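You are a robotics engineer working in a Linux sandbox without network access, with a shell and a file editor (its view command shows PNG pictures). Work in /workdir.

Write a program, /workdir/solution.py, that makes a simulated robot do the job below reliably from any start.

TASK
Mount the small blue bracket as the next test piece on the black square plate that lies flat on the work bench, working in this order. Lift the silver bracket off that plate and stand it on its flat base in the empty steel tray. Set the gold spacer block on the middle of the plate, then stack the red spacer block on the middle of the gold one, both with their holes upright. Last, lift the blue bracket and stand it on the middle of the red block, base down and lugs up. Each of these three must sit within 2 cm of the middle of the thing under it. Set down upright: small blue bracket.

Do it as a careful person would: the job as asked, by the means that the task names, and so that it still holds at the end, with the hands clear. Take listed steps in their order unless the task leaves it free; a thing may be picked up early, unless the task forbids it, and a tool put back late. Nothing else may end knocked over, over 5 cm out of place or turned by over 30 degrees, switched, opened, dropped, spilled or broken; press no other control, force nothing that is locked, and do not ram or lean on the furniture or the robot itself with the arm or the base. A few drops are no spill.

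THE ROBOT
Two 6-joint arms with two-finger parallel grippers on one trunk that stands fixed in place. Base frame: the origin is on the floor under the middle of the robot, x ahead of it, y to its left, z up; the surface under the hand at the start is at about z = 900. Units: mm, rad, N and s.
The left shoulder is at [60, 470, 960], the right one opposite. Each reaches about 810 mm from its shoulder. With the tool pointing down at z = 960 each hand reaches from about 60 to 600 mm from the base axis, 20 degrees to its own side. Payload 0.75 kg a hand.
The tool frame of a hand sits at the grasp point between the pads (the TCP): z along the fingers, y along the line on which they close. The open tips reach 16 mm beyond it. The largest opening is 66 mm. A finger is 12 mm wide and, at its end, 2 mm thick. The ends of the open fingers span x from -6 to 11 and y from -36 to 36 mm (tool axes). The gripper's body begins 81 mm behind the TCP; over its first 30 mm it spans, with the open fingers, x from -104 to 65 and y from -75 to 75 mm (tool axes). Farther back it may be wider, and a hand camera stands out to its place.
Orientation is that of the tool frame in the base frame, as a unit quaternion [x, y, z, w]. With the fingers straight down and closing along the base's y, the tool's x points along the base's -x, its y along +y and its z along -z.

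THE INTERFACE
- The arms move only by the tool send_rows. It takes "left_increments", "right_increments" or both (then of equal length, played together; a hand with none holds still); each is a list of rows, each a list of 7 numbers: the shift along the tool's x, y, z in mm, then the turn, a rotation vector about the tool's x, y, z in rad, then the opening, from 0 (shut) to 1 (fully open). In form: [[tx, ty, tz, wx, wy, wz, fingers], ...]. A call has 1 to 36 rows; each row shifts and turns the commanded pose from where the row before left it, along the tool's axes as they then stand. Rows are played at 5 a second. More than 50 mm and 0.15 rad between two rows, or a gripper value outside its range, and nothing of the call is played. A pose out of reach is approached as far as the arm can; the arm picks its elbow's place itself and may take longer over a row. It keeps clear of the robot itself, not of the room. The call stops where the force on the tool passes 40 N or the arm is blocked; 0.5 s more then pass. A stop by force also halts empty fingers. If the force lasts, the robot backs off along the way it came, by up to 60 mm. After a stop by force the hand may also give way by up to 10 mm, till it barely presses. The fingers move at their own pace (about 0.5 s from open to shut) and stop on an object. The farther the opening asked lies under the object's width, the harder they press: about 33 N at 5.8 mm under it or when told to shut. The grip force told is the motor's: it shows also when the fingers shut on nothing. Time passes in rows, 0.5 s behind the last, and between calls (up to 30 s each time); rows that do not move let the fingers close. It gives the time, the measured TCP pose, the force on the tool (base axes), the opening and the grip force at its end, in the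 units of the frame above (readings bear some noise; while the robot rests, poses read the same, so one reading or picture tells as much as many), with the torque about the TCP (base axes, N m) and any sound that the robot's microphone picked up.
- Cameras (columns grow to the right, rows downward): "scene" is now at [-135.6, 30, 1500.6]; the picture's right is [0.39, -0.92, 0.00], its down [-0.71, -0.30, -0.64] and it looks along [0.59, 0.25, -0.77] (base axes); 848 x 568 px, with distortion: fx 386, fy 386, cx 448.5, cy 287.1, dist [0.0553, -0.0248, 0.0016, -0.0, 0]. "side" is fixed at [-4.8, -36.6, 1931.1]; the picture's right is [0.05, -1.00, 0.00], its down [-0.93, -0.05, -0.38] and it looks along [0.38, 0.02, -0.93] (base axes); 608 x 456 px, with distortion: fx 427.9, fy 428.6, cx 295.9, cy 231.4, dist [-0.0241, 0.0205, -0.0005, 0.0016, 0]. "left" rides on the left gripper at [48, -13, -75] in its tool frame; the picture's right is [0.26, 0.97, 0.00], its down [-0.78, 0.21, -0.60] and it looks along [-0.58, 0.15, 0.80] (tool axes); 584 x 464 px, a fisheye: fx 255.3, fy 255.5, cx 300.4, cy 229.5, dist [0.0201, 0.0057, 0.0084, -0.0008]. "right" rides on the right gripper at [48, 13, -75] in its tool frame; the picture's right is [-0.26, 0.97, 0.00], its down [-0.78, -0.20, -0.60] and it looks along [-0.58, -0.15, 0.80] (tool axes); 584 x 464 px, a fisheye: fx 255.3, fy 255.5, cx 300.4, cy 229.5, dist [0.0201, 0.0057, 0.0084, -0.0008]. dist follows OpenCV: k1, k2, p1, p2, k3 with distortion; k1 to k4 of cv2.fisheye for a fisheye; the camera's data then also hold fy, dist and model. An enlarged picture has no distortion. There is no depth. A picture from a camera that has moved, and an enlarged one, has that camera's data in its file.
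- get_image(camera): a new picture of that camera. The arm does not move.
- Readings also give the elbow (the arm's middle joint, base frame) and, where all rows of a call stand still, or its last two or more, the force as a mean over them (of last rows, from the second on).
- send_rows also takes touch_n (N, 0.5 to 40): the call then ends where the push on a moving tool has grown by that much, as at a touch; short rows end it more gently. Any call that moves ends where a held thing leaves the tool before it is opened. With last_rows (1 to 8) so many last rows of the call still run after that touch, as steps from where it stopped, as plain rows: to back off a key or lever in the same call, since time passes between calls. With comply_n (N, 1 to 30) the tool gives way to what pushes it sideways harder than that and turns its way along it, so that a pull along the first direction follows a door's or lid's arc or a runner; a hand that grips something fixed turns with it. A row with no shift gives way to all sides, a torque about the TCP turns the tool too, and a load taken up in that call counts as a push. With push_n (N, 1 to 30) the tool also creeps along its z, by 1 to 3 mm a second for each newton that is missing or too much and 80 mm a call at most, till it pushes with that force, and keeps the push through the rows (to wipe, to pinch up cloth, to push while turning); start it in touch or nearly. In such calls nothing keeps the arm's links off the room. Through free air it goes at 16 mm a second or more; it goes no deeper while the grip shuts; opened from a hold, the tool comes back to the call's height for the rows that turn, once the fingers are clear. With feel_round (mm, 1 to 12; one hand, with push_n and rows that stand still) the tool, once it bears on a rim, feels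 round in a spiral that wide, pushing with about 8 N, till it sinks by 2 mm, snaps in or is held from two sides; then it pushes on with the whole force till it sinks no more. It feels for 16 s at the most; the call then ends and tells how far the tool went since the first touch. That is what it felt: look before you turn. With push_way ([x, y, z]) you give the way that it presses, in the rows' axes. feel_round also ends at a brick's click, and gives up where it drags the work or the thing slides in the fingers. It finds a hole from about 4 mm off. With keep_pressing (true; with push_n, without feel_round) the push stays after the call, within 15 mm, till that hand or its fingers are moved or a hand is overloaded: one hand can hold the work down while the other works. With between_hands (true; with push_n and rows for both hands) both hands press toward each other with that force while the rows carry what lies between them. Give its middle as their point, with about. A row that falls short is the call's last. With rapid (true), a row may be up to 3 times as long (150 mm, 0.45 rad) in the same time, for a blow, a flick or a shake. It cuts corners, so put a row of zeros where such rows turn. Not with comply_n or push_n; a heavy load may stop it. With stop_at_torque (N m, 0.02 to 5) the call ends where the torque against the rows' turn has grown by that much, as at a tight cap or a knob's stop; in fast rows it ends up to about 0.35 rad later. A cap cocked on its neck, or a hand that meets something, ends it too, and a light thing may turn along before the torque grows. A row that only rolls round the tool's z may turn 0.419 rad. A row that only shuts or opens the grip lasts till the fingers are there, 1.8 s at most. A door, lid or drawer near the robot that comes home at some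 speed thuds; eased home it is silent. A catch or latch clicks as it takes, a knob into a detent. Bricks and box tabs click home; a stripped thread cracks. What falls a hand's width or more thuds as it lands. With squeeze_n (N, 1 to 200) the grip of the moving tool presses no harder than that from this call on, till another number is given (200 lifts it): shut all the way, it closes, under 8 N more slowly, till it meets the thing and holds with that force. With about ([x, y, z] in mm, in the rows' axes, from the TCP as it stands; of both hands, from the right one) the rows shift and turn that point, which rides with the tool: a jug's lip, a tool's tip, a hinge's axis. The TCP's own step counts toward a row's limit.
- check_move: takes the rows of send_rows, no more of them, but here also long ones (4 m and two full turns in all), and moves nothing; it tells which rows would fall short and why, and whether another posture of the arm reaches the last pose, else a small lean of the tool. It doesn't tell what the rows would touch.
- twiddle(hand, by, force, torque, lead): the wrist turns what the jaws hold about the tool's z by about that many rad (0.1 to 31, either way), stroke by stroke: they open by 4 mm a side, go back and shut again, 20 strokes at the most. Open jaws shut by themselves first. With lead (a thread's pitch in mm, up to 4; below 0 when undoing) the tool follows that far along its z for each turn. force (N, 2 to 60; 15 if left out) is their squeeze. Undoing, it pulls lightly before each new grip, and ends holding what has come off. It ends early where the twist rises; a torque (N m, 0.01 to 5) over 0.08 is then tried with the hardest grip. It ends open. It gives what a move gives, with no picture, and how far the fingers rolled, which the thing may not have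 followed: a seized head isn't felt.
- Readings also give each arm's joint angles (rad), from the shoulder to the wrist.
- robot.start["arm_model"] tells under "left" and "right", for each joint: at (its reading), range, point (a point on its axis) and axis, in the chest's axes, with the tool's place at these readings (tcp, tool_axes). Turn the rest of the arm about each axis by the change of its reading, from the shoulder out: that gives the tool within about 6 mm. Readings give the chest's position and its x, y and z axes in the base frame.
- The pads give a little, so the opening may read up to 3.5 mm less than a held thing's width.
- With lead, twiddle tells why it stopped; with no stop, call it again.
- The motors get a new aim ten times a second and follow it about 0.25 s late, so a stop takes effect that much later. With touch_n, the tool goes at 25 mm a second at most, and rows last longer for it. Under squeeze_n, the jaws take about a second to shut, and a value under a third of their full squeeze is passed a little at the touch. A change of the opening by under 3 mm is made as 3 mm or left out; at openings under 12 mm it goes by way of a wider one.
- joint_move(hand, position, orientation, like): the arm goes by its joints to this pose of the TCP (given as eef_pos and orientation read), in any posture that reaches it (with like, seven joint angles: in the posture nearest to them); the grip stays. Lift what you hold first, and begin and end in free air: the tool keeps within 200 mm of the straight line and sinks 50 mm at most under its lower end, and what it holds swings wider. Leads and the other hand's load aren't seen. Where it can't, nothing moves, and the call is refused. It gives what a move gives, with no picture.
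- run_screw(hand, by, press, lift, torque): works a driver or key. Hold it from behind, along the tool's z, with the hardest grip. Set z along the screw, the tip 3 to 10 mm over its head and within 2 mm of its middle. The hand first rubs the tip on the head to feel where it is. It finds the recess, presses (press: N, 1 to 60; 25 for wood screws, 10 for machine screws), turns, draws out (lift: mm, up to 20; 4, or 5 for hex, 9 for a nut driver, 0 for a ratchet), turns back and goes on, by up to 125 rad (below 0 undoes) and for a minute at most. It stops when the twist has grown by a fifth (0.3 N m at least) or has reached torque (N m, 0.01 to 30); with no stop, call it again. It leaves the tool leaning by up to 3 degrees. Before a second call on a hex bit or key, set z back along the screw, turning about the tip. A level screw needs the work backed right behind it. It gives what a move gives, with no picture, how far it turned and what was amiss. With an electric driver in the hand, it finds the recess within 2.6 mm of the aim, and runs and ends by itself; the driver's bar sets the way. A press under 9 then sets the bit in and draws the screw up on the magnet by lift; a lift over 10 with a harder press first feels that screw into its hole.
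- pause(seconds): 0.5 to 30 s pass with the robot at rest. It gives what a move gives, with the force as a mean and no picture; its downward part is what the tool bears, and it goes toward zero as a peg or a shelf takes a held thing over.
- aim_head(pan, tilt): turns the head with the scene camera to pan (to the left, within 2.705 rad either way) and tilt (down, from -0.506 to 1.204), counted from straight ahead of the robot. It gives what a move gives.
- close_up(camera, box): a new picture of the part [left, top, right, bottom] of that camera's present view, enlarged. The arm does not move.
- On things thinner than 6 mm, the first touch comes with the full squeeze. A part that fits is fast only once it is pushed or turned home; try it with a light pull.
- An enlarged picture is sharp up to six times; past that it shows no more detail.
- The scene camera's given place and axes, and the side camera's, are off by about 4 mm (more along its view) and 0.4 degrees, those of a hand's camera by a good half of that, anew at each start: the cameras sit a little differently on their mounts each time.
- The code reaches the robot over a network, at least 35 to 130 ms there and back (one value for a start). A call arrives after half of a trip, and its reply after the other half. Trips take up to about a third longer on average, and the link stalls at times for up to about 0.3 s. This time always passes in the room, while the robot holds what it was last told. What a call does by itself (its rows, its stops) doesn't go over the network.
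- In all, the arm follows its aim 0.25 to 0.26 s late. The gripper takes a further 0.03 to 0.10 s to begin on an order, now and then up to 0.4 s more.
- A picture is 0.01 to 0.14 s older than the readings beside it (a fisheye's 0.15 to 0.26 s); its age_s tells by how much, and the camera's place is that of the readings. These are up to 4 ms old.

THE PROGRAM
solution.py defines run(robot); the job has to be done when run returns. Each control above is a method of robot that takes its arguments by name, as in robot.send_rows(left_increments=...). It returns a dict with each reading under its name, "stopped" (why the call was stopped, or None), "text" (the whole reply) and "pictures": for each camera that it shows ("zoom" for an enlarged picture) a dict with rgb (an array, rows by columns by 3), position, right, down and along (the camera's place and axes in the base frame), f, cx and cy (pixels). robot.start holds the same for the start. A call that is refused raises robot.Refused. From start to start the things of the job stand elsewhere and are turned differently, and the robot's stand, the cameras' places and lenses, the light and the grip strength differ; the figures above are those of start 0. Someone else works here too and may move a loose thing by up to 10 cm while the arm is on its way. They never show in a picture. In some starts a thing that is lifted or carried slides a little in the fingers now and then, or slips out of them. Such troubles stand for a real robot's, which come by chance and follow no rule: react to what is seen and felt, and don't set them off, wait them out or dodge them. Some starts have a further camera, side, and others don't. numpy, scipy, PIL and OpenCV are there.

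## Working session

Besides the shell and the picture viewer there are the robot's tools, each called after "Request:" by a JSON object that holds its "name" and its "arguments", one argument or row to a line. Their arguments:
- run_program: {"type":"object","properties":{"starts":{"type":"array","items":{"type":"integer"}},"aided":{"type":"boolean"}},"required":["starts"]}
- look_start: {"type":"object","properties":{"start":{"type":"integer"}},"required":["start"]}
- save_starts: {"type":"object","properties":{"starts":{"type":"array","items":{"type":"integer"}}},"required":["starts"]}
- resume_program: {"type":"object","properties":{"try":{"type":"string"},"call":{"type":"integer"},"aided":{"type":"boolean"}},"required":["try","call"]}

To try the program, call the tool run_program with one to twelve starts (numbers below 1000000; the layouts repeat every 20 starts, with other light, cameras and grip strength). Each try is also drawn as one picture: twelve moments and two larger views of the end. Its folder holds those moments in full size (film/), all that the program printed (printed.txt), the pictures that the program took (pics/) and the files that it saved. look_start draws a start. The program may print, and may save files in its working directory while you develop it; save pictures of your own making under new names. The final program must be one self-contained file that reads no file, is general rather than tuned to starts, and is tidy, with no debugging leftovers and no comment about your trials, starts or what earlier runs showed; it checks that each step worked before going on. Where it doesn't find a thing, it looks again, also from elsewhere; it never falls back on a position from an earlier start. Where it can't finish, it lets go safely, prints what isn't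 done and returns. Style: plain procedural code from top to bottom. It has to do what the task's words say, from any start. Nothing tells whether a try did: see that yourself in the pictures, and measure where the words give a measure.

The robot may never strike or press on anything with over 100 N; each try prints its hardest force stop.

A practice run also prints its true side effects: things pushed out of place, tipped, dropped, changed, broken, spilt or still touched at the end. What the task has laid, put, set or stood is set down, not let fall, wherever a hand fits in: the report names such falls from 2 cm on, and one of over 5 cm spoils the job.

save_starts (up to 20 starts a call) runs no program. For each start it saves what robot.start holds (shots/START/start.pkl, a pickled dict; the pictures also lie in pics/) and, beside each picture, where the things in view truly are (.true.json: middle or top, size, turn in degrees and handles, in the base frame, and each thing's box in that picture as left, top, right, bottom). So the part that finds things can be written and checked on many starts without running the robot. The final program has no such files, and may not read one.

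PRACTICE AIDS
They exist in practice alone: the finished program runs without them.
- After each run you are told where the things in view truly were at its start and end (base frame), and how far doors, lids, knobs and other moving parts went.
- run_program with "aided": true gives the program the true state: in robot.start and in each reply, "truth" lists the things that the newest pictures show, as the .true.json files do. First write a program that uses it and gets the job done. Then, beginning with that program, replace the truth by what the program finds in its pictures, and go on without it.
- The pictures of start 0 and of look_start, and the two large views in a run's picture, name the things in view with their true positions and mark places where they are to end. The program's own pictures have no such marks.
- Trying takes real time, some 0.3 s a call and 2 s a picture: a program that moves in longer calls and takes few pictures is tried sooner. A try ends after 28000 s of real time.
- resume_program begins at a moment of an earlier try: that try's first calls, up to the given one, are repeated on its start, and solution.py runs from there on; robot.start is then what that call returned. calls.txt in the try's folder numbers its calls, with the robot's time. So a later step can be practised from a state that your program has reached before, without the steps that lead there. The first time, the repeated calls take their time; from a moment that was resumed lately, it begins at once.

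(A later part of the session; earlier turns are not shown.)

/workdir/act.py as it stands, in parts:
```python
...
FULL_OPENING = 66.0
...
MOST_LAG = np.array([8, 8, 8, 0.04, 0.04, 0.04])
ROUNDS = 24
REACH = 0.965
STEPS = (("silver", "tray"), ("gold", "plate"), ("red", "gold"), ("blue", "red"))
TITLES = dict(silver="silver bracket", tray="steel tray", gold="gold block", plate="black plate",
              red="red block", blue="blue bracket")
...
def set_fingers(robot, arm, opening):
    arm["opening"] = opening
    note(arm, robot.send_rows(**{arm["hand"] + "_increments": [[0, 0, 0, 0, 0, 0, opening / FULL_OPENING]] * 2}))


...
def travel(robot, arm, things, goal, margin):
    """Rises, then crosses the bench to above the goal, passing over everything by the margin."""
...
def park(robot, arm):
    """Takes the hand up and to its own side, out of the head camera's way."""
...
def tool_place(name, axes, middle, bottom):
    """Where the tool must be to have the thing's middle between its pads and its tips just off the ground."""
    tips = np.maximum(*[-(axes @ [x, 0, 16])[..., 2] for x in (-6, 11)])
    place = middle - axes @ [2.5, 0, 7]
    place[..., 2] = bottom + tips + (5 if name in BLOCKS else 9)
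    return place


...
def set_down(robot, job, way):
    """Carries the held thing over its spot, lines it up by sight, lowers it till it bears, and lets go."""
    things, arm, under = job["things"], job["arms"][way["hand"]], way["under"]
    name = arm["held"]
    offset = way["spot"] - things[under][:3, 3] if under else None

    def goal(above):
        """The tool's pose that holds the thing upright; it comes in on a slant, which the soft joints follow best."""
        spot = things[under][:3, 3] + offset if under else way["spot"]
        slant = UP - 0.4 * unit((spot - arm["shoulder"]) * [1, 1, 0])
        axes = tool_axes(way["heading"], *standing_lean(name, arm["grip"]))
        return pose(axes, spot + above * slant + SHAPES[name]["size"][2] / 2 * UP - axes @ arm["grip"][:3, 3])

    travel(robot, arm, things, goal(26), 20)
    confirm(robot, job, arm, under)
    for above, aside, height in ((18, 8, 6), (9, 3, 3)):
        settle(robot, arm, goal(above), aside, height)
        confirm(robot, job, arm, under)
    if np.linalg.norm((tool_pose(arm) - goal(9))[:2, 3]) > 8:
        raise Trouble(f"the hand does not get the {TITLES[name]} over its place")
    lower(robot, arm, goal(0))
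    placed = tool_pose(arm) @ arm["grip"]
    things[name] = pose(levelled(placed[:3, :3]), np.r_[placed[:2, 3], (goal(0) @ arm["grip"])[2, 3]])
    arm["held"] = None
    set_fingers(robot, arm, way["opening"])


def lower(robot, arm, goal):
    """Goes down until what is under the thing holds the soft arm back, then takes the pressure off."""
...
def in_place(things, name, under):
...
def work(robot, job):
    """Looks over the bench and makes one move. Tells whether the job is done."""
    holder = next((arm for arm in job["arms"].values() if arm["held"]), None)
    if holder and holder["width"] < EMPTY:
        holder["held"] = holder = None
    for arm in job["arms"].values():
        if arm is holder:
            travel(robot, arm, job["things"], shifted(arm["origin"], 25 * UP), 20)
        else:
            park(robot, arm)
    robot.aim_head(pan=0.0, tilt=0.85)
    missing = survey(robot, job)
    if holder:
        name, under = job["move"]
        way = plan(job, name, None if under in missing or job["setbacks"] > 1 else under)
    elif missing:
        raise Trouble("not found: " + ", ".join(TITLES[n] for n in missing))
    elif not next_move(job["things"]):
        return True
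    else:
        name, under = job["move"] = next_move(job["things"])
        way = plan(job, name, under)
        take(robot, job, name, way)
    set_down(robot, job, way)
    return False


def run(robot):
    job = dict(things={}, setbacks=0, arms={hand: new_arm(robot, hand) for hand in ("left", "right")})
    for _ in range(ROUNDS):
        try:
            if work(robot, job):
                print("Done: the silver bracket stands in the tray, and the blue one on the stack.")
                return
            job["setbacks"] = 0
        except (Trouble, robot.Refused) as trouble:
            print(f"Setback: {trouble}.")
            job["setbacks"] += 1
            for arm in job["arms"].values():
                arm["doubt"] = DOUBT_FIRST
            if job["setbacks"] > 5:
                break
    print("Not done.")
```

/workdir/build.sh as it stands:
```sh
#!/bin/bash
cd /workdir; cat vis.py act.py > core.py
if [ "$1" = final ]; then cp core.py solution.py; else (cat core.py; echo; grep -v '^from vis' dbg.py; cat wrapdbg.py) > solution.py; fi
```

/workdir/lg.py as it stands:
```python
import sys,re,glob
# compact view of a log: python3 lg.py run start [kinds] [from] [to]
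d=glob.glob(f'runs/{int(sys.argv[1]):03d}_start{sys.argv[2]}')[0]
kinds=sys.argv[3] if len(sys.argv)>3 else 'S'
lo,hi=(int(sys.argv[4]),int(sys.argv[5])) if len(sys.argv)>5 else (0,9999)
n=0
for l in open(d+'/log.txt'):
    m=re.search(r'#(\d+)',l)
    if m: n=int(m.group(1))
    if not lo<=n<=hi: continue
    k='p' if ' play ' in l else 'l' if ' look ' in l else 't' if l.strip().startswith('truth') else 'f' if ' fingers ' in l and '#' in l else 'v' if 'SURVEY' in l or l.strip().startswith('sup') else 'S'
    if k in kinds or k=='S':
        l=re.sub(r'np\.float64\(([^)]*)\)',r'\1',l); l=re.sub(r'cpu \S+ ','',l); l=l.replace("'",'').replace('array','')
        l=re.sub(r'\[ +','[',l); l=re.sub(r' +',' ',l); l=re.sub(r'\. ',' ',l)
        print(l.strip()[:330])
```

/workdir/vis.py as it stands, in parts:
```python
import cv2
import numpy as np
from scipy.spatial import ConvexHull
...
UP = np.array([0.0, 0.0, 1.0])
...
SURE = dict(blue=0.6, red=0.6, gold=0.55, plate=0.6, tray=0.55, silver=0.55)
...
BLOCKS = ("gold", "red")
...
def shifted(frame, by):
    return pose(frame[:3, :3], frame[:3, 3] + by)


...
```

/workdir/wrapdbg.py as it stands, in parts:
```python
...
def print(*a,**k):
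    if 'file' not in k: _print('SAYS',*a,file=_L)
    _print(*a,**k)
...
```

```bash
cd /workdir; python3 lg.py 11 15 pft 60 93 | cut -c1-250; echo; python3 lg.py 11 16 plf 100 110 | cut -c1-230;  python3 lg.py 11 16 plft 150 190 | cut -c1-250
```

```text
truth [(plain , [436.0, -174.0, 923.0], -141.0, 0), (spacer, [398.0, -8.0, 912.0], -3.0, 0), (black , [470.0, -17.0, 902.0], -90.0, 0), (spacer, [407.0, 231.0, 912.0], -132.0, 0), (small , [463.0, 172.0, 919.0], 0.0, 0), (steel , [437.0, -176.0, 911.
PLAN gold->plate {hand: right, width: 40.0, opening: 66.0, cost: 4.6, under: plate, spot: ([476.5, -15 , 905 ]), heading: 0.9} pick [402.3 -6.1 924.4 -3 30 -0 ]
#61 t68 play r n19 goal [362.4 -4 1008.6 -3 30 -0 ] miss [2 -0.2 -1.5 -0.1 -1 0.2] lead [0.8 1.9 8.2] F [-8.9 -24.7 -7.4] w 65.5 s [0 1]
#63 t69 play r n1 goal [371.6 -4.5 978 -2.9 30 0 ] miss [-3.1 0.1 -2.3 0.3 -0 -0.8] lead [-0.6 -1.4 24.1] F [10.1 25.7 2.6] w 65.5 s [1 0]
#65 t71 play r n1 goal [381.7 -5 960.7 -2.9 30 0 ] miss [0.6 0.7 2.8 -0.2 0.5 0.1] lead [-0.1 -0.3 3.4] F [1.4 3.7 6.8] w 65.5 s [0 0]
#67 t72 play r n1 goal [393.8 -5.6 939.9 -2.9 30 0 ] miss [0.5 0.6 -0.3 -0.2 0 0.1] lead [-0.1 -0.1 3.6] F [-3.8 -3.9 3.6] w 65.5 s [0 0]
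#69 t74 play r n1 goal [403 -6 924.3 -2.8 30 0 ] miss [0.8 -0.5 -1.2 0.6 -0.2 -0.5] lead [-0 -0 3.8] F [-4.6 -7.9 2.7] w 65.5 s [0 0]
#71 fingers 0 -> 39.1 tool [404.7 -6.2 921.2 -2.6 29.7 -0.1]
truth [(plain , [436.0, -174.0, 923.0], -141.0, 0), (spacer, [398.0, -8.0, 912.0], -3.0, 0), (black , [470.0, -17.0, 902.0], -90.0, 0), (spacer, [407.0, 231.0, 912.0], -132.0, 0), (small , [463.0, 172.0, 919.0], 0.0, 0), (steel , [437.0, -176.0, 911.
#72 t77 play r n1 goal [404.7 -6.2 953.2 -2.6 29.7 -0.1] miss [0.3 0.5 -2.5 -0.2 0.2 0.3] lead [1.2 2.4 31.3] F [-0.1 -1.1 -10.9] w 39.1 s [1 1]
#73 t81 play r n8 goal [469.7 -22.3 953.2 50 29.7 -0 ] miss [0.6 -0.5 4 0.1 0.3 -0.1] lead [2.4 2.6 12.1] F [-12 -11.2 -1.3] w 39.1 s [0 1]
#75 t83 play r n1 goal [472.8 -18.8 943.2 50 29.6 0.1] miss [2 -1.6 -1 -0.2 0 0.1] lead [2.5 2.8 12.1] F [-14.1 -17.8 -2.2] w 39.1 s [0 1]
#77 t84 play r n1 goal [474.9 -16.4 933.9 50 29.7 0.1] miss [0.2 -1 0.9 -0 -0.3 -0.1] lead [2.6 2.9 12.1] F [-14.4 -17.3 -1.4] w 39.1 s [0 1]
#79 t86 play r n1 goal [477.5 -13.6 925 50 29.4 0 ] miss [-1.1 0.5 1.7 0.1 0.1 0 ] lead [2.7 3 12.3] F [-13.7 -17.1 0.6] w 39.1 s [0 1]
#80 t87 play r n1 goal [476.4 -13.1 922.7 50.1 29.6 0.1] miss [1.4 1.4 4.2 -0.1 0.6 0 ] lead [0.2 0.2 6 ] F [2.4 3.4 10 ] w 39.1 s [0 0]
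#82 fingers 66.0 -> 65.9 tool [477.1 -13.2 926.1 49.9 29.6 0.2]
truth [(plain , [436.0, -174.0, 923.0], -141.0, 0), (spacer, [465.0, -11.0, 917.0], 50.0, 0), (black , [464.0, -11.0, 902.0], -90.0, 0), (spacer, [407.0, 231.0, 912.0], -132.0, 0), (small , [463.0, 172.0, 919.0], 0.0, 0), (steel , [437.0, -176.0, 911
#83 t91 play r n1 goal [477.1 -13.2 961.1 49.9 29.6 0.2] miss [-0.4 1.3 -1.3 0.4 -0.5 -0.3] lead [1.5 1.7 36.1] F [1.6 1.4 -7.1] w 65.9 s [1 1]
#84 t92 play r n1 goal [477.1 -13.2 1060 49.9 29.6 0.2] miss [-0.7 -0.2 1.8 0.2 0.5 -0.1] lead [0.5 0.5 12.4] F [-19.6 -21.6 -11.3] w 65.9 s [0 1]
#85 t97 play r n1 goal [299.9 -469.9 1130.1 0 -0 0 ] miss [-2.2 3.5 2.4 -0.4 0.1 -0.6] lead [-5.5 -0.3 6.5] F [9.1 2.5 3 ] w 65.9 s [1 0]
truth [(plain , [436.0, -174.0, 923.0], -141.0, 0), (spacer, [465.0, -11.0, 917.0], 50.0, 0), (black , [464.0, -11.0, 902.0], -90.0, 0), (spacer, [407.0, 231.0, 912.0], -132.0, 0), (small , [463.0, 172.0, 919.0], 0.0, 0), (steel , [437.0, -176.0, 911
PLAN red->gold {hand: left, width: 40.0, opening: 66.0, cost: 4.3, under: gold, spot: ([471.2, -9.2, 930 ]), heading: -0.9} pick [412 234.3 924.4 -42.2 30 0 ]

#100 look red -> {re: 0.86} err [-5.1 -8 4.9] [1.4 1.4 -3 ] mount 0.7 {bl: 0.63/149}
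#101 t101 play r n1 goal [321 52.7 924.1 105.6 25 0 ] miss [0.8 1.1 1.5 -0.1 0.2 -0.1] lead [2 3.2 10.1] F [-11.6 -20.2 -1.4] w 65.8 s [0 1]
#102 look red -> {re: 0.86} err [-5.1 -8.1 3.6] [1.4 1.5 -3.1] mount 0.7 {bl: 0.63/144}
#103 fingers 0 -> 39.4 tool [322 55.4 925 105.7 25.4 -0 ]
!! stopped in row 4 (right hand): the held thing left the tool; the commanded pose is now the measured one [stopped in row 4 (right hand): the held thing left the tool; the commanded pose is now the measured one]
SAYS Setback: the right arm stopped in row 4 (right hand): the held thing left the tool.
#105 t106 play r n1 goal [320.5 56.4 992.1 106 25.7 -0.2] miss [-0.4 0.9 13.5 0.9 1.3 -1.5] lead [-0.2 -0.3 27.2] F [-2.2 -2.5 -8.9] w 0.0 s [1 1]
#106 t107 play r n1 goal [320.5 56.4 992.1 106 25.7 -0.2] miss [2.3 0.5 7.3 -0.2 -0.1 -0.3] lead [1.1 1.8 10.4] F [-15.7 -23.5 -7.8] w 0.0 s [0 1]
#107 t108 play r n1 goal [319.2 54.4 1060 106 25.7 -0.2] miss [0.4 1.1 0.9 0.5 0.1 0 ] lead [0.2 0.4 9.9] F [-18 -27.1 -13.1] w 0.0 s [0 1]
#108 t115 play r n1 goal [300 -470 1130.1 0 -0 0 ] miss [-3.2 -1.3 -0.3 -0.4 -0.4 -0.3] lead [3.2 0.2 2.2] F [-8.7 2 -9.9] w 0.0 s [0 1]
truth [(plain , [406.0, -277.0, 923.0], -151.0, 0), (spacer, [420.0, -53.0, 917.0], 140.0, 0), (black , [420.0, -55.0, 902.0], -90.0, 0), (spacer, [422.0, -53.0, 942.0], 51.0, 0), (small , [357.0, 183.0, 919.0], 0.0, 0), (steel , [405.0, -276.0, 911.
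PLAN blue->red {hand: left, width: 28.0, opening: 54.0, cost: 7.0, under: red, spot: ([425.1, -54.7, 955 ]), heading: -1.0} pick [359.9 183.2 928.4 -0.2 30 -0 ]
#151 t156 play l n12 goal [319.9 183.3 1012.6 -0.2 30 -0 ] miss [-0.3 -0.1 -6.8 -0.1 -1.6 0.2] lead [1.8 -3.3 4.1] F [-1.6 5.8 -0.2] w 54.0 s [0 1]
#152 look blue -> {bl: 0.74} err [-4 -3.6 -2.2] [-4 0.7 -1 ] mount 0.0 {pl: 0.89/42, go: 0.78/21}
#153 t158 play l n1 goal [328.9 183.4 982.1 -0.3 30 -0 ] miss [-0.9 -0 0.9 -0.1 -0.2 0.1] lead [-0.2 0.3 -1 ] F [0.5 -2.9 7.3] w 54.0 s [0 0]
#154 look blue -> {bl: 0.76} err [-3.6 -3.6 -1.9] [-4 0.6 -0.8] mount 0.0 {pl: 0.89/33, go: 0.68/30}
#155 t159 play l n1 goal [338.9 183.4 964.7 -0.4 30 -0 ] miss [0.3 0.1 0 -0.2 0.1 0.1] lead [-0.2 0.4 -0.9] F [-0.4 -3.4 6.8] w 54.0 s [0 0]
#156 look blue -> {bl: 0.77} err [-3.2 -3.2 -2 ] [-3.9 0.6 -0.7] mount 0.0 {pl: 0.84/19, go: 0.86/9}
#157 t160 play l n1 goal [350.9 183.3 943.9 -0.6 30 -0 ] miss [-0.7 0.1 -0.5 0.1 0.2 0.1] lead [-0.3 0.4 -0.8] F [0.3 -2 7.4] w 54.0 s [0 0]
#158 look blue -> {bl: 0.79} err [-4.4 -2.7 -3.1] [-3.9 0.6 -0.7] mount 0.0 {pl: 0.82/6}
#159 t161 play l n1 goal [359.9 183.2 928.4 -0.8 30 -0 ] miss [-1 1.5 -1.7 0.2 -0.2 -0 ] lead [-0.3 0.5 -0.7] F [-3.3 2.6 4.6] w 54.0 s [0 0]
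#160 look blue -> {bl: 0.79} err [-4.1 -2.1 -3.6] [-3.9 0.5 -0.7] mount 0.0 {}
#161 fingers 0 -> 27.7 tool [359.9 183.7 926.1 -0.8 30 -0.2]
truth [(plain , [406.0, -277.0, 923.0], -151.0, 0), (spacer, [420.0, -53.0, 917.0], 140.0, 0), (black , [420.0, -55.0, 902.0], -90.0, 0), (spacer, [422.0, -53.0, 942.0], 51.0, 0), (small , [357.0, 183.0, 919.0], 0.0, 0), (steel , [405.0, -276.0, 911.
#162 t164 play l n1 goal [359.9 183.7 958 -0.8 30 -0.2] miss [1.5 -1.1 3.8 0.2 0.4 -1.1] lead [2 -2.9 20.6] F [-1 0.4 -10.5] w 27.7 s [1 1]
#163 t167 play l n10 goal [418.5 -45 1007.1 -60 30 -0 ] miss [1.6 -0.5 -1.1 0 -0.2 0.6] lead [1 -1.4 12.8] F [-17.1 24 -10.2] w 27.7 s [0 1]
#164 look red -> {pl: 0.86, go: 0.74, re: 0.57} err [3.2 -0 5 ] [-3 -1.3 -1.3] mount -0.3 {tr: 0.49/34, bl: 0.68/121} grip [2.3 0 6.9] up 30.5 0.0 bottom 987.6
#165 t169 play l n1 goal [420.5 -47.7 999.1 -60 30.5 0 ] miss [-0 0.7 -4 -0.4 -0.5 0.3] lead [-1.2 1.8 29.9] F [17.4 -26.2 4.3] w 27.7 s [1 0]
#166 look red -> {pl: 0.85, go: 0.71, re: 0.79} err [3.3 -0.3 4.8] [-3 -1.5 -1.2] mount -0.4 {tr: 0.39/20, bl: 0.67/120} grip [2.2 0 6.7] up 30.7 0.1 bottom 968.6
#167 t171 play l n1 goal [423 -51 989.9 -60 30.7 0.1] miss [-1.3 0.3 3.9 0.1 0.1 -0.5] lead [1.3 -1.9 12.7] F [-15.3 19.6 -5 ] w 27.7 s [0 1]
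#168 t172 play l n1 goal [423 -51 989.9 -60 30.7 0.1] miss [2.4 -1.5 4 0.2 1 0.1] lead [1.3 -1.8 12.9] F [-6.3 9.7 -0.3] w 27.7 s [0 1]
#169 t173 play l n1 goal [423 -51 989.9 -60 30.7 0.1] miss [-0.1 2.7 -6.8 0.1 -1.3 0 ] lead [-0.1 0.2 6.2] F [-7.9 13.5 -3 ] w 27.7 s [0 0]
#170 look red -> {pl: 0.89, go: 0.59, re: 0.7} err [3.2 -0.4 4.6] [-3 -1.6 -1.1] mount 0.1 {tr: 0.26/12, bl: 0.67/120} grip [2.3 0 6.7] up 30.8 0.2 bottom 956.2
#171 t174 play l n1 goal [422.8 -48.2 978.9 -59.9 29.5 0.2] miss [0.2 -0.7 3 -0.1 0.3 0 ] lead [-0.1 0.2 6.2] F [3.2 -4.5 7.1] w 27.7 s [0 0]
#172 t175 play l n1 goal [423 -48.9 977.9 -59.9 29.8 0.2] miss [0.6 -1.3 3.3 0.2 0.7 -0.1] lead [-0.1 0.2 6.3] F [12.7 -16.5 14.7] w 27.7 s [0 0]
#174 fingers 54.0 -> 53.8 tool [422.4 -48.7 978.8 -60 29.7 0.3]
truth [(plain , [406.0, -277.0, 923.0], -151.0, 0), (spacer, [420.0, -54.0, 917.0], 140.0, 0), (black , [420.0, -55.0, 902.0], -90.0, 0), (spacer, [422.0, -53.0, 942.0], 51.0, 0), (small , [419.0, -47.0, 974.0], -59.0, 0), (steel , [405.0, -276.0, 91
#175 t179 play l n1 goal [422.4 -48.7 1013.8 -60 29.7 0.3] miss [0.3 -0.4 1.8 0 0.4 0.1] lead [0.9 -1.3 12.6] F [-10.5 15.2 -4 ] w 53.8 s [0 1]
#176 t180 play l n1 goal [418.4 -43.2 1060 -60 29.7 0.3] miss [0.5 -0.2 1.3 -0.1 0.2 0.1] lead [0.2 -0.3 12 ] F [-18.4 26.1 -12.6] w 53.8 s [0 1]
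#177 t185 play l n1 goal [300.2 470 1130.1 0 -0 0 ] miss [-0.8 1 2.1 -0.4 0.8 0.1] lead [-3.4 0.1 11 ] F [1.7 -1.3 -6.5] w 53.8 s [1 1]
truth [(plain , [406.0, -277.0, 923.0], -151.0, 0), (spacer, [420.0, -54.0, 917.0], 140.0, 0), (black , [420.0, -55.0, 902.0], -90.0, 0), (spacer, [422.0, -53.0, 942.0], 51.0, 0), (small , [419.0, -47.0, 974.0], -59.0, 0), (steel , [405.0, -276.0, 91
SAYS Done: the silver bracket stands in the tray, and the blue one on the stack.
END t 185.7
```

```bash
cd /workdir; python3 - <<'E'
s=open('act.py').read()
s=s.replace('''def run(robot):
''','''def give_up(robot, job):
    """Puts back what a hand still holds, takes the hands away and tells what is left to do."""
    things = job["things"]
    for arm in job["arms"].values():
        with suppress(Trouble, robot.Refused):
            if arm["held"]:
                travel(robot, arm, things, shifted(arm["origin"], 10 * UP), MARGIN)
                lower(robot, arm, arm["origin"])
        with suppress(Trouble, robot.Refused):
            set_fingers(robot, arm, FULL_OPENING)
            park(robot, arm)
    for name, under in STEPS:
        if len(things) < len(SURE) or not in_place(things, name, under):
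            print(f"Not done: the {TITLES[name]} was not seen standing on the {TITLES[under]}.")


def run(robot):
''').replace('    print("Not done.")','    give_up(robot, job)')
s=s.replace('goal(26), 20)','goal(26), MARGIN)').replace('25 * UP), 20)','25 * UP), MARGIN)').replace('ROUNDS = 24','ROUNDS = 24\nMARGIN = 20.0\nTIP_GAP = dict(gold=7.0, red=7.0, silver=9.0, blue=9.0)')
s=s.replace('(5 if name in BLOCKS else 9)','TIP_GAP[name]').replace('(9, 3, 3)','(9, 3, 4.5)')
open('act.py','w').write(s)
v=open('vis.py').read().replace('import cv2\n','from contextlib import suppress\n\nimport cv2\n',1); open('vis.py','w').write(v)
E
./build.sh
```

```text
(no output)
```

Request:
{"name": "run_program", "arguments": {
  "starts": [20,21,22,23,24,25,26,27,28,29],
  "aided": true
}}

```text
start 20: the program ran to its end; ended at 136 s after 145 calls; force stops 0; side effects: none; picture: runs/012_start20/film.png
truly, at the start (base frame, mm): plain bracket middle [470.0, 166.0, 924.0], turned -90.0 degrees; parts tray top [473.0, -15.0, 903.0], turned 178.0 degrees; spacer block middle [342.0, 169.0, 912.0], turned 127.0 degrees; black test plate middle [470.0, 166.0, 902.0], turned -90.0 degrees; spacer block middle [372.0, 279.0, 912.0], turned 160.0 degrees; small blue bracket middle [479.0, 241.0, 919.0], turned 0.0 degrees; hex key middle [562.0, -404.0, 902.0], turned -87.0 degrees; spanner middle [572.0, -244.0, 904.0], turned -93.0 degrees; hose offcut middle [565.0, 206.0, 905.0], turned -90.0 degrees; lift platen middle [735.0, -359.0, 1181.0], slid to 100.0 (shut 0.0, open 100.0)
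truly, at the end (base frame, mm): plain bracket middle [444.0, -16.0, 923.0], turned -50.0 degrees; parts tray top [473.0, -15.0, 903.0], turned 178.0 degrees; spacer block middle [473.0, 165.0, 917.0], turned 120.0 degrees; black test plate middle [472.0, 164.0, 902.0], turned -90.0 degrees; spacer block middle [472.0, 164.0, 942.0], turned 140.0 degrees; small blue bracket middle [473.0, 164.0, 974.0], turned -39.0 degrees; hex key middle [562.0, -404.0, 902.0], turned -87.0 degrees; spanner middle [572.0, -244.0, 904.0], turned -93.0 degrees; hose offcut middle [565.0, 206.0, 905.0], turned -90.0 degrees; lift platen middle [735.0, -359.0, 1181.0], slid to 100.0 (shut 0.0, open 100.0)
truly, parts that move: lift platen slides from 0 (shut) to 100 (open) mm: 100 at the start, 100 to 100 on the way, 100 at the end; pusher slides from 0 (shut) to 112 (open) mm: 0 at the start, 0 to 0 on the way, 0 at the end; clamp jaw slides from 0 (shut) to 58 (open) mm: 0 at the start, 0 to 0 on the way, 0 at the end
Done: the silver bracket stands in the tray, and the blue one on the stack.

start 21: the program ran to its end; ended at 187 s after 194 calls; force stops 0; side effects: none; picture: runs/012_start21/film.png
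truly, at the start (base frame, mm): plain bracket middle [420.0, -122.0, 924.0], turned -90.0 degrees; parts tray top [315.0, -343.0, 903.0], turned 147.0 degrees; spacer block middle [314.0, -174.0, 912.0], turned -82.0 degrees; black test plate middle [420.0, -122.0, 902.0], turned -90.0 degrees; spacer block middle [372.0, 30.0, 912.0], turned 161.0 degrees; small blue bracket middle [454.0, 145.0, 919.0], turned 0.0 degrees; steel parts tray middle [315.0, -343.0, 911.0], turned 147.0 degrees; hose offcut middle [515.0, -82.0, 905.0], turned -90.0 degrees; pusher middle [575.0, 163.0, 921.0], slid to 0.0 (shut 0.0, open 112.0); lift platen middle [685.0, -409.0, 1181.0], slid to 100.0 (shut 0.0, open 100.0)
truly, at the end (base frame, mm): plain bracket middle [316.0, -340.0, 923.0], turned -150.0 degrees; parts tray top [315.0, -343.0, 903.0], turned 147.0 degrees; spacer block middle [423.0, -120.0, 917.0], turned -50.0 degrees; black test plate middle [420.0, -122.0, 902.0], turned -90.0 degrees; spacer block middle [423.0, -120.0, 942.0], turned 130.0 degrees; small blue bracket middle [422.0, -122.0, 974.0], turned -140.0 degrees; steel parts tray middle [315.0, -343.0, 911.0], turned 147.0 degrees; spanner middle [522.0, -532.0, 904.0], turned -93.0 degrees; hex key middle [512.0, -692.0, 902.0], turned -87.0 degrees; lift platen middle [685.0, -409.0, 1181.0], slid to 100.0 (shut 0.0, open 100.0); air start button middle [666.0, -498.0, 938.0], slid to -0.0 (shut 0.0, open 3.0); air vent button middle [666.0, -538.0, 938.0], slid to -0.0 (shut 0.0, open 3.0)
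truly, parts that move: pusher slides from 0 (shut) to 112 (open) mm: 0 at the start, 0 to 0 on the way, 0 at the end; lift platen slides from 0 (shut) to 100 (open) mm: 100 at the start, 100 to 100 on the way, 100 at the end; air start button slides from 0 (shut) to 3 (open) mm: -0 at the start, -0 to -0 on the way, -0 at the end; air vent button slides from 0 (shut) to 3 (open) mm: -0 at the start, -0 to -0 on the way, -0 at the end; clamp jaw slides from 0 (shut) to 58 (open) mm: 0 at the start, 0 to 0 on the way, 0 at the end; lift speed knob turns from 0 (shut) to 180 (open) degrees: 90 at the start, 90 to 90 on the way, 90 at the end
Setback: the gold block is not where it was seen.
Done: the silver bracket stands in the tray, and the blue one on the stack.

start 22: the program ran to its end; ended at 221 s after 216 calls; force stops 0; side effects: none; picture: runs/012_start22/film.png
truly, at the start (base frame, mm): plain bracket middle [470.0, -59.0, 924.0], turned -90.0 degrees; parts tray top [474.0, -257.0, 903.0], turned -169.0 degrees; spacer block middle [321.0, -187.0, 912.0], turned 38.0 degrees; black test plate middle [470.0, -59.0, 902.0], turned -90.0 degrees; spacer block middle [415.0, 165.0, 912.0], turned -147.0 degrees; small blue bracket middle [493.0, 44.0, 919.0], turned 0.0 degrees; steel parts tray middle [474.0, -257.0, 911.0], turned -169.0 degrees; hose offcut middle [565.0, -19.0, 905.0], turned -90.0 degrees; lift platen middle [735.0, -259.0, 1181.0], slid to 100.0 (shut 0.0, open 100.0); spanner middle [572.0, -469.0, 904.0], turned -93.0 degrees; pusher middle [625.0, 313.0, 921.0], slid to 0.0 (shut 0.0, open 112.0)
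truly, at the end (base frame, mm): plain bracket middle [478.0, -255.0, 923.0], turned -150.0 degrees; parts tray top [474.0, -257.0, 903.0], turned -169.0 degrees; spacer block middle [472.0, -59.0, 917.0], turned 141.0 degrees; black test plate middle [470.0, -59.0, 902.0], turned -90.0 degrees; spacer block middle [472.0, -58.0, 942.0], turned -130.0 degrees; small blue bracket middle [476.0, -60.0, 974.0], turned -50.0 degrees; steel parts tray middle [474.0, -257.0, 911.0], turned -169.0 degrees; spanner middle [572.0, -469.0, 904.0], turned -93.0 degrees; hex key middle [562.0, -629.0, 902.0], turned -87.0 degrees; pusher middle [625.0, 313.0, 921.0], slid to 0.0 (shut 0.0, open 112.0)
truly, parts that move: lift platen slides from 0 (shut) to 100 (open) mm: 100 at the start, 100 to 100 on the way, 100 at the end; pusher slides from 0 (shut) to 112 (open) mm: 0 at the start, 0 to 0 on the way, 0 at the end; air start button slides from 0 (shut) to 3 (open) mm: -0 at the start, -0 to -0 on the way, -0 at the end; air vent button slides from 0 (shut) to 3 (open) mm: -0 at the start, -0 to -0 on the way, -0 at the end; clamp jaw slides from 0 (shut) to 58 (open) mm: 0 at the start, 0 to 0 on the way, 0 at the end
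Setback: the gold block is not where it was seen.
Setback: the right arm stopped in row 4 (right hand): the held thing left the tool.
Done: the silver bracket stands in the tray, and the blue one on the stack.

start 23: the program ran to its end; ended at 169 s after 175 calls; force stops 0; side effects: none; picture: runs/012_start23/film.png
truly, at the start (base frame, mm): plain bracket middle [420.0, -134.0, 924.0], turned -90.0 degrees; parts tray top [363.0, -352.0, 903.0], turned 113.0 degrees; spacer block middle [301.0, -169.0, 912.0], turned -67.0 degrees; black test plate middle [420.0, -134.0, 902.0], turned -90.0 degrees; spacer block middle [365.0, 32.0, 912.0], turned -65.0 degrees; small blue bracket middle [443.0, 30.0, 919.0], turned 0.0 degrees; steel parts tray middle [363.0, -352.0, 911.0], turned 113.0 degrees; hose offcut middle [515.0, -94.0, 905.0], turned -90.0 degrees; pusher middle [575.0, 213.0, 921.0], slid to 0.0 (shut 0.0, open 112.0); lift platen middle [685.0, -359.0, 1181.0], slid to 100.0 (shut 0.0, open 100.0); clamp jaw middle [720.0, 218.0, 922.0], slid to 0.0 (shut 0.0, open 58.0)
truly, at the end (base frame, mm): plain bracket middle [368.0, -352.0, 923.0], turned -159.0 degrees; parts tray top [363.0, -352.0, 903.0], turned 113.0 degrees; spacer block middle [422.0, -132.0, 917.0], turned -50.0 degrees; black test plate middle [421.0, -133.0, 902.0], turned -90.0 degrees; spacer block middle [423.0, -132.0, 942.0], turned -50.0 degrees; small blue bracket middle [423.0, -131.0, 974.0], turned -140.0 degrees; steel parts tray middle [363.0, -352.0, 911.0], turned 113.0 degrees; spanner middle [522.0, -544.0, 904.0], turned -93.0 degrees; hex key middle [512.0, -704.0, 902.0], turned -87.0 degrees; lift platen middle [685.0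, -359.0, 1181.0], slid to 100.0 (shut 0.0, open 100.0); air vent button middle [666.0, -488.0, 938.0], slid to -0.0 (shut 0.0, open 3.0); air start button middle [666.0, -448.0, 938.0], slid to -0.0 (shut 0.0, open 3.0); pusher middle [575.0, 213.0, 921.0], slid to 0.0 (shut 0.0, open 112.0)
truly, parts that move: pusher slides from 0 (shut) to 112 (open) mm: 0 at the start, 0 to 0 on the way, 0 at the end; lift platen slides from 0 (shut) to 100 (open) mm: 100 at the start, 100 to 100 on the way, 100 at the end; clamp jaw slides from 0 (shut) to 58 (open) mm: 0 at the start, 0 to 0 on the way, 0 at the end; air start button slides from 0 (shut) to 3 (open) mm: -0 at the start, -0 to -0 on the way, -0 at the end; air vent button slides from 0 (shut) to 3 (open) mm: -0 at the start, -0 to -0 on the way, -0 at the end
Done: the silver bracket stands in the tray, and the blue one on the stack.

start 24: the program ran to its end; ended at 140 s after 144 calls; force stops 0; side effects: none; picture: runs/012_start24/film.png
truly, at the start (base frame, mm): plain bracket middle [470.0, -9.0, 924.0], turned -90.0 degrees; parts tray top [517.0, -209.0, 903.0], turned -24.0 degrees; spacer block middle [339.0, -9.0, 912.0], turned 49.0 degrees; black test plate middle [470.0, -9.0, 902.0], turned -90.0 degrees; spacer block middle [390.0, 189.0, 912.0], turned -158.0 degrees; small blue bracket middle [467.0, 135.0, 919.0], turned 0.0 degrees; steel parts tray middle [517.0, -209.0, 911.0], turned -24.0 degrees; hose offcut middle [565.0, 31.0, 905.0], turned -90.0 degrees; pusher middle [625.0, 213.0, 921.0], slid to 0.0 (shut 0.0, open 112.0)
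truly, at the end (base frame, mm): plain bracket middle [512.0, -204.0, 923.0], turned -150.0 degrees; parts tray top [517.0, -209.0, 903.0], turned -24.0 degrees; spacer block middle [473.0, -8.0, 917.0], turned 50.0 degrees; black test plate middle [471.0, -9.0, 902.0], turned -90.0 degrees; spacer block middle [472.0, -8.0, 942.0], turned -140.0 degrees; small blue bracket middle [470.0, -8.0, 974.0], turned -50.0 degrees; spanner middle [572.0, -419.0, 904.0], turned -93.0 degrees; hex key middle [562.0, -579.0, 902.0], turned -87.0 degrees; steel parts tray middle [517.0, -209.0, 911.0], turned -24.0 degrees
truly, parts that move: pusher slides from 0 (shut) to 112 (open) mm: 0 at the start, 0 to 0 on the way, 0 at the end; clamp jaw slides from 0 (shut) to 58 (open) mm: 0 at the start, 0 to 0 on the way, 0 at the end; lift platen slides from 0 (shut) to 100 (open) mm: 100 at the start, 100 to 100 on the way, 100 at the end; air start button slides from 0 (shut) to 3 (open) mm: -0 at the start, -0 to -0 on the way, -0 at the end; air vent button slides from 0 (shut) to 3 (open) mm: -0 at the start, -0 to -0 on the way, -0 at the end
Done: the silver bracket stands in the tray, and the blue one on the stack.

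start 25: the program ran to its end; ended at 173 s after 175 calls; force stops 0; side effects: none; picture: runs/012_start25/film.png
truly, at the start (base frame, mm): plain bracket middle [420.0, -134.0, 924.0], turned -90.0 degrees; parts tray top [410.0, -313.0, 903.0], turned -174.0 degrees; spacer block middle [303.0, -84.0, 912.0], turned -159.0 degrees; black test plate middle [420.0, -134.0, 902.0], turned -90.0 degrees; spacer block middle [329.0, 37.0, 912.0], turned -81.0 degrees; small blue bracket middle [373.0, 127.0, 919.0], turned 0.0 degrees; steel parts tray middle [410.0, -313.0, 911.0], turned -174.0 degrees; hose offcut middle [515.0, -94.0, 905.0], turned -90.0 degrees; pusher middle [575.0, 163.0, 921.0], slid to 0.0 (shut 0.0, open 112.0); lift platen middle [685.0, -409.0, 1181.0], slid to 100.0 (shut 0.0, open 100.0); spanner middle [522.0, -544.0, 904.0], turned -93.0 degrees; air start button middle [666.0, -498.0, 938.0], slid to -0.0 (shut 0.0, open 3.0)
truly, at the end (base frame, mm): plain bracket middle [413.0, -312.0, 923.0], turned -160.0 degrees; parts tray top [410.0, -313.0, 903.0], turned -174.0 degrees; spacer block middle [421.0, -136.0, 917.0], turned -141.0 degrees; black test plate middle [420.0, -134.0, 902.0], turned -90.0 degrees; spacer block middle [423.0, -135.0, 942.0], turned -140.0 degrees; small blue bracket middle [424.0, -136.0, 974.0], turned -140.0 degrees; steel parts tray middle [410.0, -313.0, 911.0], turned -174.0 degrees; spanner middle [522.0, -544.0, 904.0], turned -93.0 degrees; lift platen middle [685.0, -409.0, 1181.0], slid to 100.0 (shut 0.0, open 100.0); hex key middle [512.0, -704.0, 902.0], turned -87.0 degrees; air start button middle [666.0, -498.0, 938.0], slid to -0.0 (shut 0.0, open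 3.0); air vent button middle [666.0, -538.0, 938.0], slid to -0.0 (shut 0.0, open 3.0)
truly, parts that move: pusher slides from 0 (shut) to 112 (open) mm: 0 at the start, 0 to 0 on the way, 0 at the end; lift platen slides from 0 (shut) to 100 (open) mm: 100 at the start, 100 to 100 on the way, 100 at the end; air start button slides from 0 (shut) to 3 (open) mm: -0 at the start, -0 to -0 on the way, -0 at the end; air vent button slides from 0 (shut) to 3 (open) mm: -0 at the start, -0 to -0 on the way, -0 at the end; clamp jaw slides from 0 (shut) to 58 (open) mm: 0 at the start, 0 to 0 on the way, 0 at the end
Done: the silver bracket stands in the tray, and the blue one on the stack.

start 26: the program ran to its end; ended at 203 s after 201 calls; force stops 0; side effects: none; picture: runs/012_start26/film.png
truly, at the start (base frame, mm): plain bracket middle [420.0, 73.0, 924.0], turned -90.0 degrees; parts tray top [345.0, -171.0, 903.0], turned 59.0 degrees; spacer block middle [300.0, 63.0, 912.0], turned -90.0 degrees; black test plate middle [420.0, 73.0, 902.0], turned -90.0 degrees; spacer block middle [329.0, 175.0, 912.0], turned -96.0 degrees; small blue bracket middle [396.0, 235.0, 919.0], turned 0.0 degrees; steel parts tray middle [345.0, -171.0, 911.0], turned 59.0 degrees; hose offcut middle [515.0, 113.0, 905.0], turned -90.0 degrees; pusher middle [575.0, 163.0, 921.0], slid to 0.0 (shut 0.0, open 112.0); spanner middle [522.0, -337.0, 904.0], turned -93.0 degrees
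truly, at the end (base frame, mm): plain bracket middle [347.0, -170.0, 923.0], turned -131.0 degrees; parts tray top [345.0, -171.0, 903.0], turned 59.0 degrees; spacer block middle [424.0, 72.0, 917.0], turned -50.0 degrees; black test plate middle [423.0, 70.0, 902.0], turned -90.0 degrees; spacer block middle [422.0, 70.0, 942.0], turned -140.0 degrees; small blue bracket middle [419.0, 71.0, 974.0], turned -51.0 degrees; hex key middle [512.0, -497.0, 902.0], turned -87.0 degrees; spanner middle [522.0, -337.0, 904.0], turned -93.0 degrees; steel parts tray middle [345.0, -171.0, 911.0], turned 59.0 degrees; lift platen middle [685.0, -409.0, 1181.0], slid to 100.0 (shut 0.0, open 100.0); air start button middle [666.0, -498.0, 938.0], slid to -0.0 (shut 0.0, open 3.0); air vent button middle [666.0, -538.0, 938.0], slid to -0.0 (shut 0.0, open 3.0)
truly, parts that move: pusher slides from 0 (shut) to 112 (open) mm: 0 at the start, 0 to 0 on the way, 0 at the end; lift platen slides from 0 (shut) to 100 (open) mm: 100 at the start, 100 to 100 on the way, 100 at the end; air start button slides from 0 (shut) to 3 (open) mm: -0 at the start, -0 to -0 on the way, -0 at the end; air vent button slides from 0 (shut) to 3 (open) mm: -0 at the start, -0 to -0 on the way, -0 at the end; clamp jaw slides from 0 (shut) to 58 (open) mm: 0 at the start, 0 to 0 on the way, 0 at the end
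Setback: the left arm stopped in row 1 (left hand): the held thing left the tool.
Done: the silver bracket stands in the tray, and the blue one on the stack.

start 27: the program ran to its end; ended at 309 s after 332 calls; force stops 0; side effects: none; picture: runs/012_start27/film.png
truly, at the start (base frame, mm): plain bracket middle [420.0, -146.0, 924.0], turned -90.0 degrees; parts tray top [372.0, -340.0, 903.0], turned -166.0 degrees; spacer block middle [285.0, -182.0, 912.0], turned 93.0 degrees; black test plate middle [420.0, -146.0, 902.0], turned -90.0 degrees; spacer block middle [369.0, 95.0, 912.0], turned -43.0 degrees; small blue bracket middle [438.0, 7.0, 919.0], turned 0.0 degrees; steel parts tray middle [372.0, -340.0, 911.0], turned -166.0 degrees; hose offcut middle [515.0, -106.0, 905.0], turned -90.0 degrees; lift platen middle [685.0, -409.0, 1181.0], slid to 100.0 (shut 0.0, open 100.0); spanner middle [522.0, -556.0, 904.0], turned -93.0 degrees; pusher middle [575.0, 163.0, 921.0], slid to 0.0 (shut 0.0, open 112.0); air start button middle [666.0, -498.0, 938.0], slid to -0.0 (shut 0.0, open 3.0); air vent button middle [666.0, -538.0, 938.0], slid to -0.0 (shut 0.0, open 3.0)
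truly, at the end (base frame, mm): plain bracket middle [372.0, -340.0, 923.0], turned -160.0 degrees; parts tray top [372.0, -340.0, 903.0], turned -166.0 degrees; spacer block middle [422.0, -144.0, 917.0], turned 39.0 degrees; black test plate middle [420.0, -144.0, 902.0], turned -90.0 degrees; spacer block middle [424.0, -144.0, 942.0], turned -50.0 degrees; small blue bracket middle [424.0, -145.0, 974.0], turned 40.0 degrees; steel parts tray middle [372.0, -340.0, 911.0], turned -166.0 degrees; spanner middle [522.0, -556.0, 904.0], turned -93.0 degrees; lift platen middle [685.0, -409.0, 1181.0], slid to 100.0 (shut 0.0, open 100.0); hex key middle [512.0, -716.0, 902.0], turned -87.0 degrees; air start button middle [666.0, -498.0, 938.0], slid to -0.0 (shut 0.0, open 3.0); air vent button middle [666.0, -538.0, 938.0], slid to -0.0 (shut 0.0, open 3.0)
truly, parts that move: lift platen slides from 0 (shut) to 100 (open) mm: 100 at the start, 100 to 100 on the way, 100 at the end; pusher slides from 0 (shut) to 112 (open) mm: 0 at the start, 0 to 0 on the way, 0 at the end; air start button slides from 0 (shut) to 3 (open) mm: -0 at the start, -0 to -0 on the way, -0 at the end; air vent button slides from 0 (shut) to 3 (open) mm: -0 at the start, -0 to -0 on the way, -0 at the end; clamp jaw slides from 0 (shut) to 58 (open) mm: 0 at the start, 0 to 0 on the way, 0 at the end
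Setback: the right arm stopped in row 3 (right hand): the held thing left the tool.
Setback: the blue bracket is not where it was seen.
Setback: the right arm stopped in row 1 (right hand): the held thing left the tool.
Setback: the right arm stopped in row 8 (right hand): the held thing left the tool.
Setback: the red block is not where it was seen.
Setback: the red block is not where it was seen.
Done: the silver bracket stands in the tray, and the blue one on the stack.

start 28: the program ran to its end; ended at 196 s after 200 calls; force stops 0; side effects: none; picture: runs/012_start28/film.png
truly, at the start (base frame, mm): plain bracket middle [470.0, -108.0, 924.0], turned -90.0 degrees; parts tray top [391.0, -297.0, 903.0], turned 169.0 degrees; spacer block middle [347.0, -72.0, 912.0], turned -146.0 degrees; black test plate middle [470.0, -108.0, 902.0], turned -90.0 degrees; spacer block middle [371.0, 79.0, 912.0], turned 88.0 degrees; small blue bracket middle [491.0, 50.0, 919.0], turned 0.0 degrees; steel parts tray middle [391.0, -297.0, 911.0], turned 169.0 degrees; hose offcut middle [565.0, -68.0, 905.0], turned -90.0 degrees; pusher middle [625.0, 113.0, 921.0], slid to 0.0 (shut 0.0, open 112.0)
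truly, at the end (base frame, mm): plain bracket middle [392.0, -298.0, 923.0], turned -150.0 degrees; parts tray top [391.0, -297.0, 903.0], turned 169.0 degrees; spacer block middle [474.0, -106.0, 917.0], turned -140.0 degrees; black test plate middle [471.0, -107.0, 902.0], turned -90.0 degrees; spacer block middle [476.0, -105.0, 942.0], turned 40.0 degrees; small blue bracket middle [476.0, -106.0, 974.0], turned -141.0 degrees; steel parts tray middle [391.0, -297.0, 911.0], turned 169.0 degrees; spanner middle [572.0, -518.0, 904.0], turned -93.0 degrees; hex key middle [562.0, -678.0, 902.0], turned -87.0 degrees; lift platen middle [735.0, -459.0, 1181.0], slid to 100.0 (shut 0.0, open 100.0)
truly, parts that move: pusher slides from 0 (shut) to 112 (open) mm: 0 at the start, 0 to 0 on the way, 0 at the end; lift platen slides from 0 (shut) to 100 (open) mm: 100 at the start, 100 to 100 on the way, 100 at the end; clamp jaw slides from 0 (shut) to 58 (open) mm: 0 at the start, 0 to 0 on the way, 0 at the end; air start button slides from 0 (shut) to 3 (open) mm: -0 at the start, -0 to -0 on the way, -0 at the end; air vent button slides from 0 (shut) to 3 (open) mm: -0 at the start, -0 to -0 on the way, -0 at the end; lift speed knob turns from 0 (shut) to 180 (open) degrees: 90 at the start, 90 to 90 on the way, 90 at the end
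Setback: the right arm stopped in row 4 (right hand): the held thing left the tool.
Done: the silver bracket stands in the tray, and the blue one on the stack.

start 29: the program ran to its end; ended at 157 s after 160 calls; force stops 0; side effects: none; picture: runs/012_start29/film.png
truly, at the start (base frame, mm): plain bracket middle [420.0, -47.0, 924.0], turned -90.0 degrees; parts tray top [381.0, -362.0, 903.0], turned -6.0 degrees; spacer block middle [296.0, 5.0, 912.0], turned 69.0 degrees; black test plate middle [420.0, -47.0, 902.0], turned -90.0 degrees; spacer block middle [359.0, 92.0, 912.0], turned -119.0 degrees; small blue bracket middle [444.0, 113.0, 919.0], turned 0.0 degrees; steel parts tray middle [381.0, -362.0, 911.0], turned -6.0 degrees; hose offcut middle [515.0, -7.0, 905.0], turned -90.0 degrees; pusher middle [575.0, 263.0, 921.0], slid to 0.0 (shut 0.0, open 112.0)
truly, at the end (base frame, mm): plain bracket middle [383.0, -362.0, 923.0], turned -160.0 degrees; parts tray top [381.0, -362.0, 903.0], turned -6.0 degrees; spacer block middle [421.0, -45.0, 917.0], turned 51.0 degrees; black test plate middle [421.0, -46.0, 902.0], turned -90.0 degrees; spacer block middle [422.0, -45.0, 942.0], turned -130.0 degrees; small blue bracket middle [423.0, -46.0, 974.0], turned -50.0 degrees; steel parts tray middle [381.0, -362.0, 911.0], turned -6.0 degrees; spanner middle [522.0, -457.0, 904.0], turned -93.0 degrees; hex key middle [512.0, -617.0, 902.0], turned -87.0 degrees; pusher middle [575.0, 263.0, 921.0], slid to 0.0 (shut 0.0, open 112.0); air vent button middle [666.0, -438.0, 938.0], slid to -0.0 (shut 0.0, open 3.0); air start button middle [666.0, -398.0, 938.0], slid to -0.0 (shut 0.0, open 3.0); lift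 platen middle [685.0, -309.0, 1181.0], slid to 100.0 (shut 0.0, open 100.0)
truly, parts that move: pusher slides from 0 (shut) to 112 (open) mm: 0 at the start, 0 to 0 on the way, 0 at the end; air vent button slides from 0 (shut) to 3 (open) mm: -0 at the start, -0 to -0 on the way, -0 at the end; air start button slides from 0 (shut) to 3 (open) mm: -0 at the start, -0 to -0 on the way, -0 at the end; lift platen slides from 0 (shut) to 100 (open) mm: 100 at the start, 100 to 100 on the way, 100 at the end; clamp jaw slides from 0 (shut) to 58 (open) mm: 0 at the start, 0 to 0 on the way, 0 at the end; lift speed knob turns from 0 (shut) to 180 (open) degrees: 90 at the start, 90 to 90 on the way, 90 at the end
Setback: the gold block is not where it was seen.
Done: the silver bracket stands in the tray, and the blue one on the stack.
```

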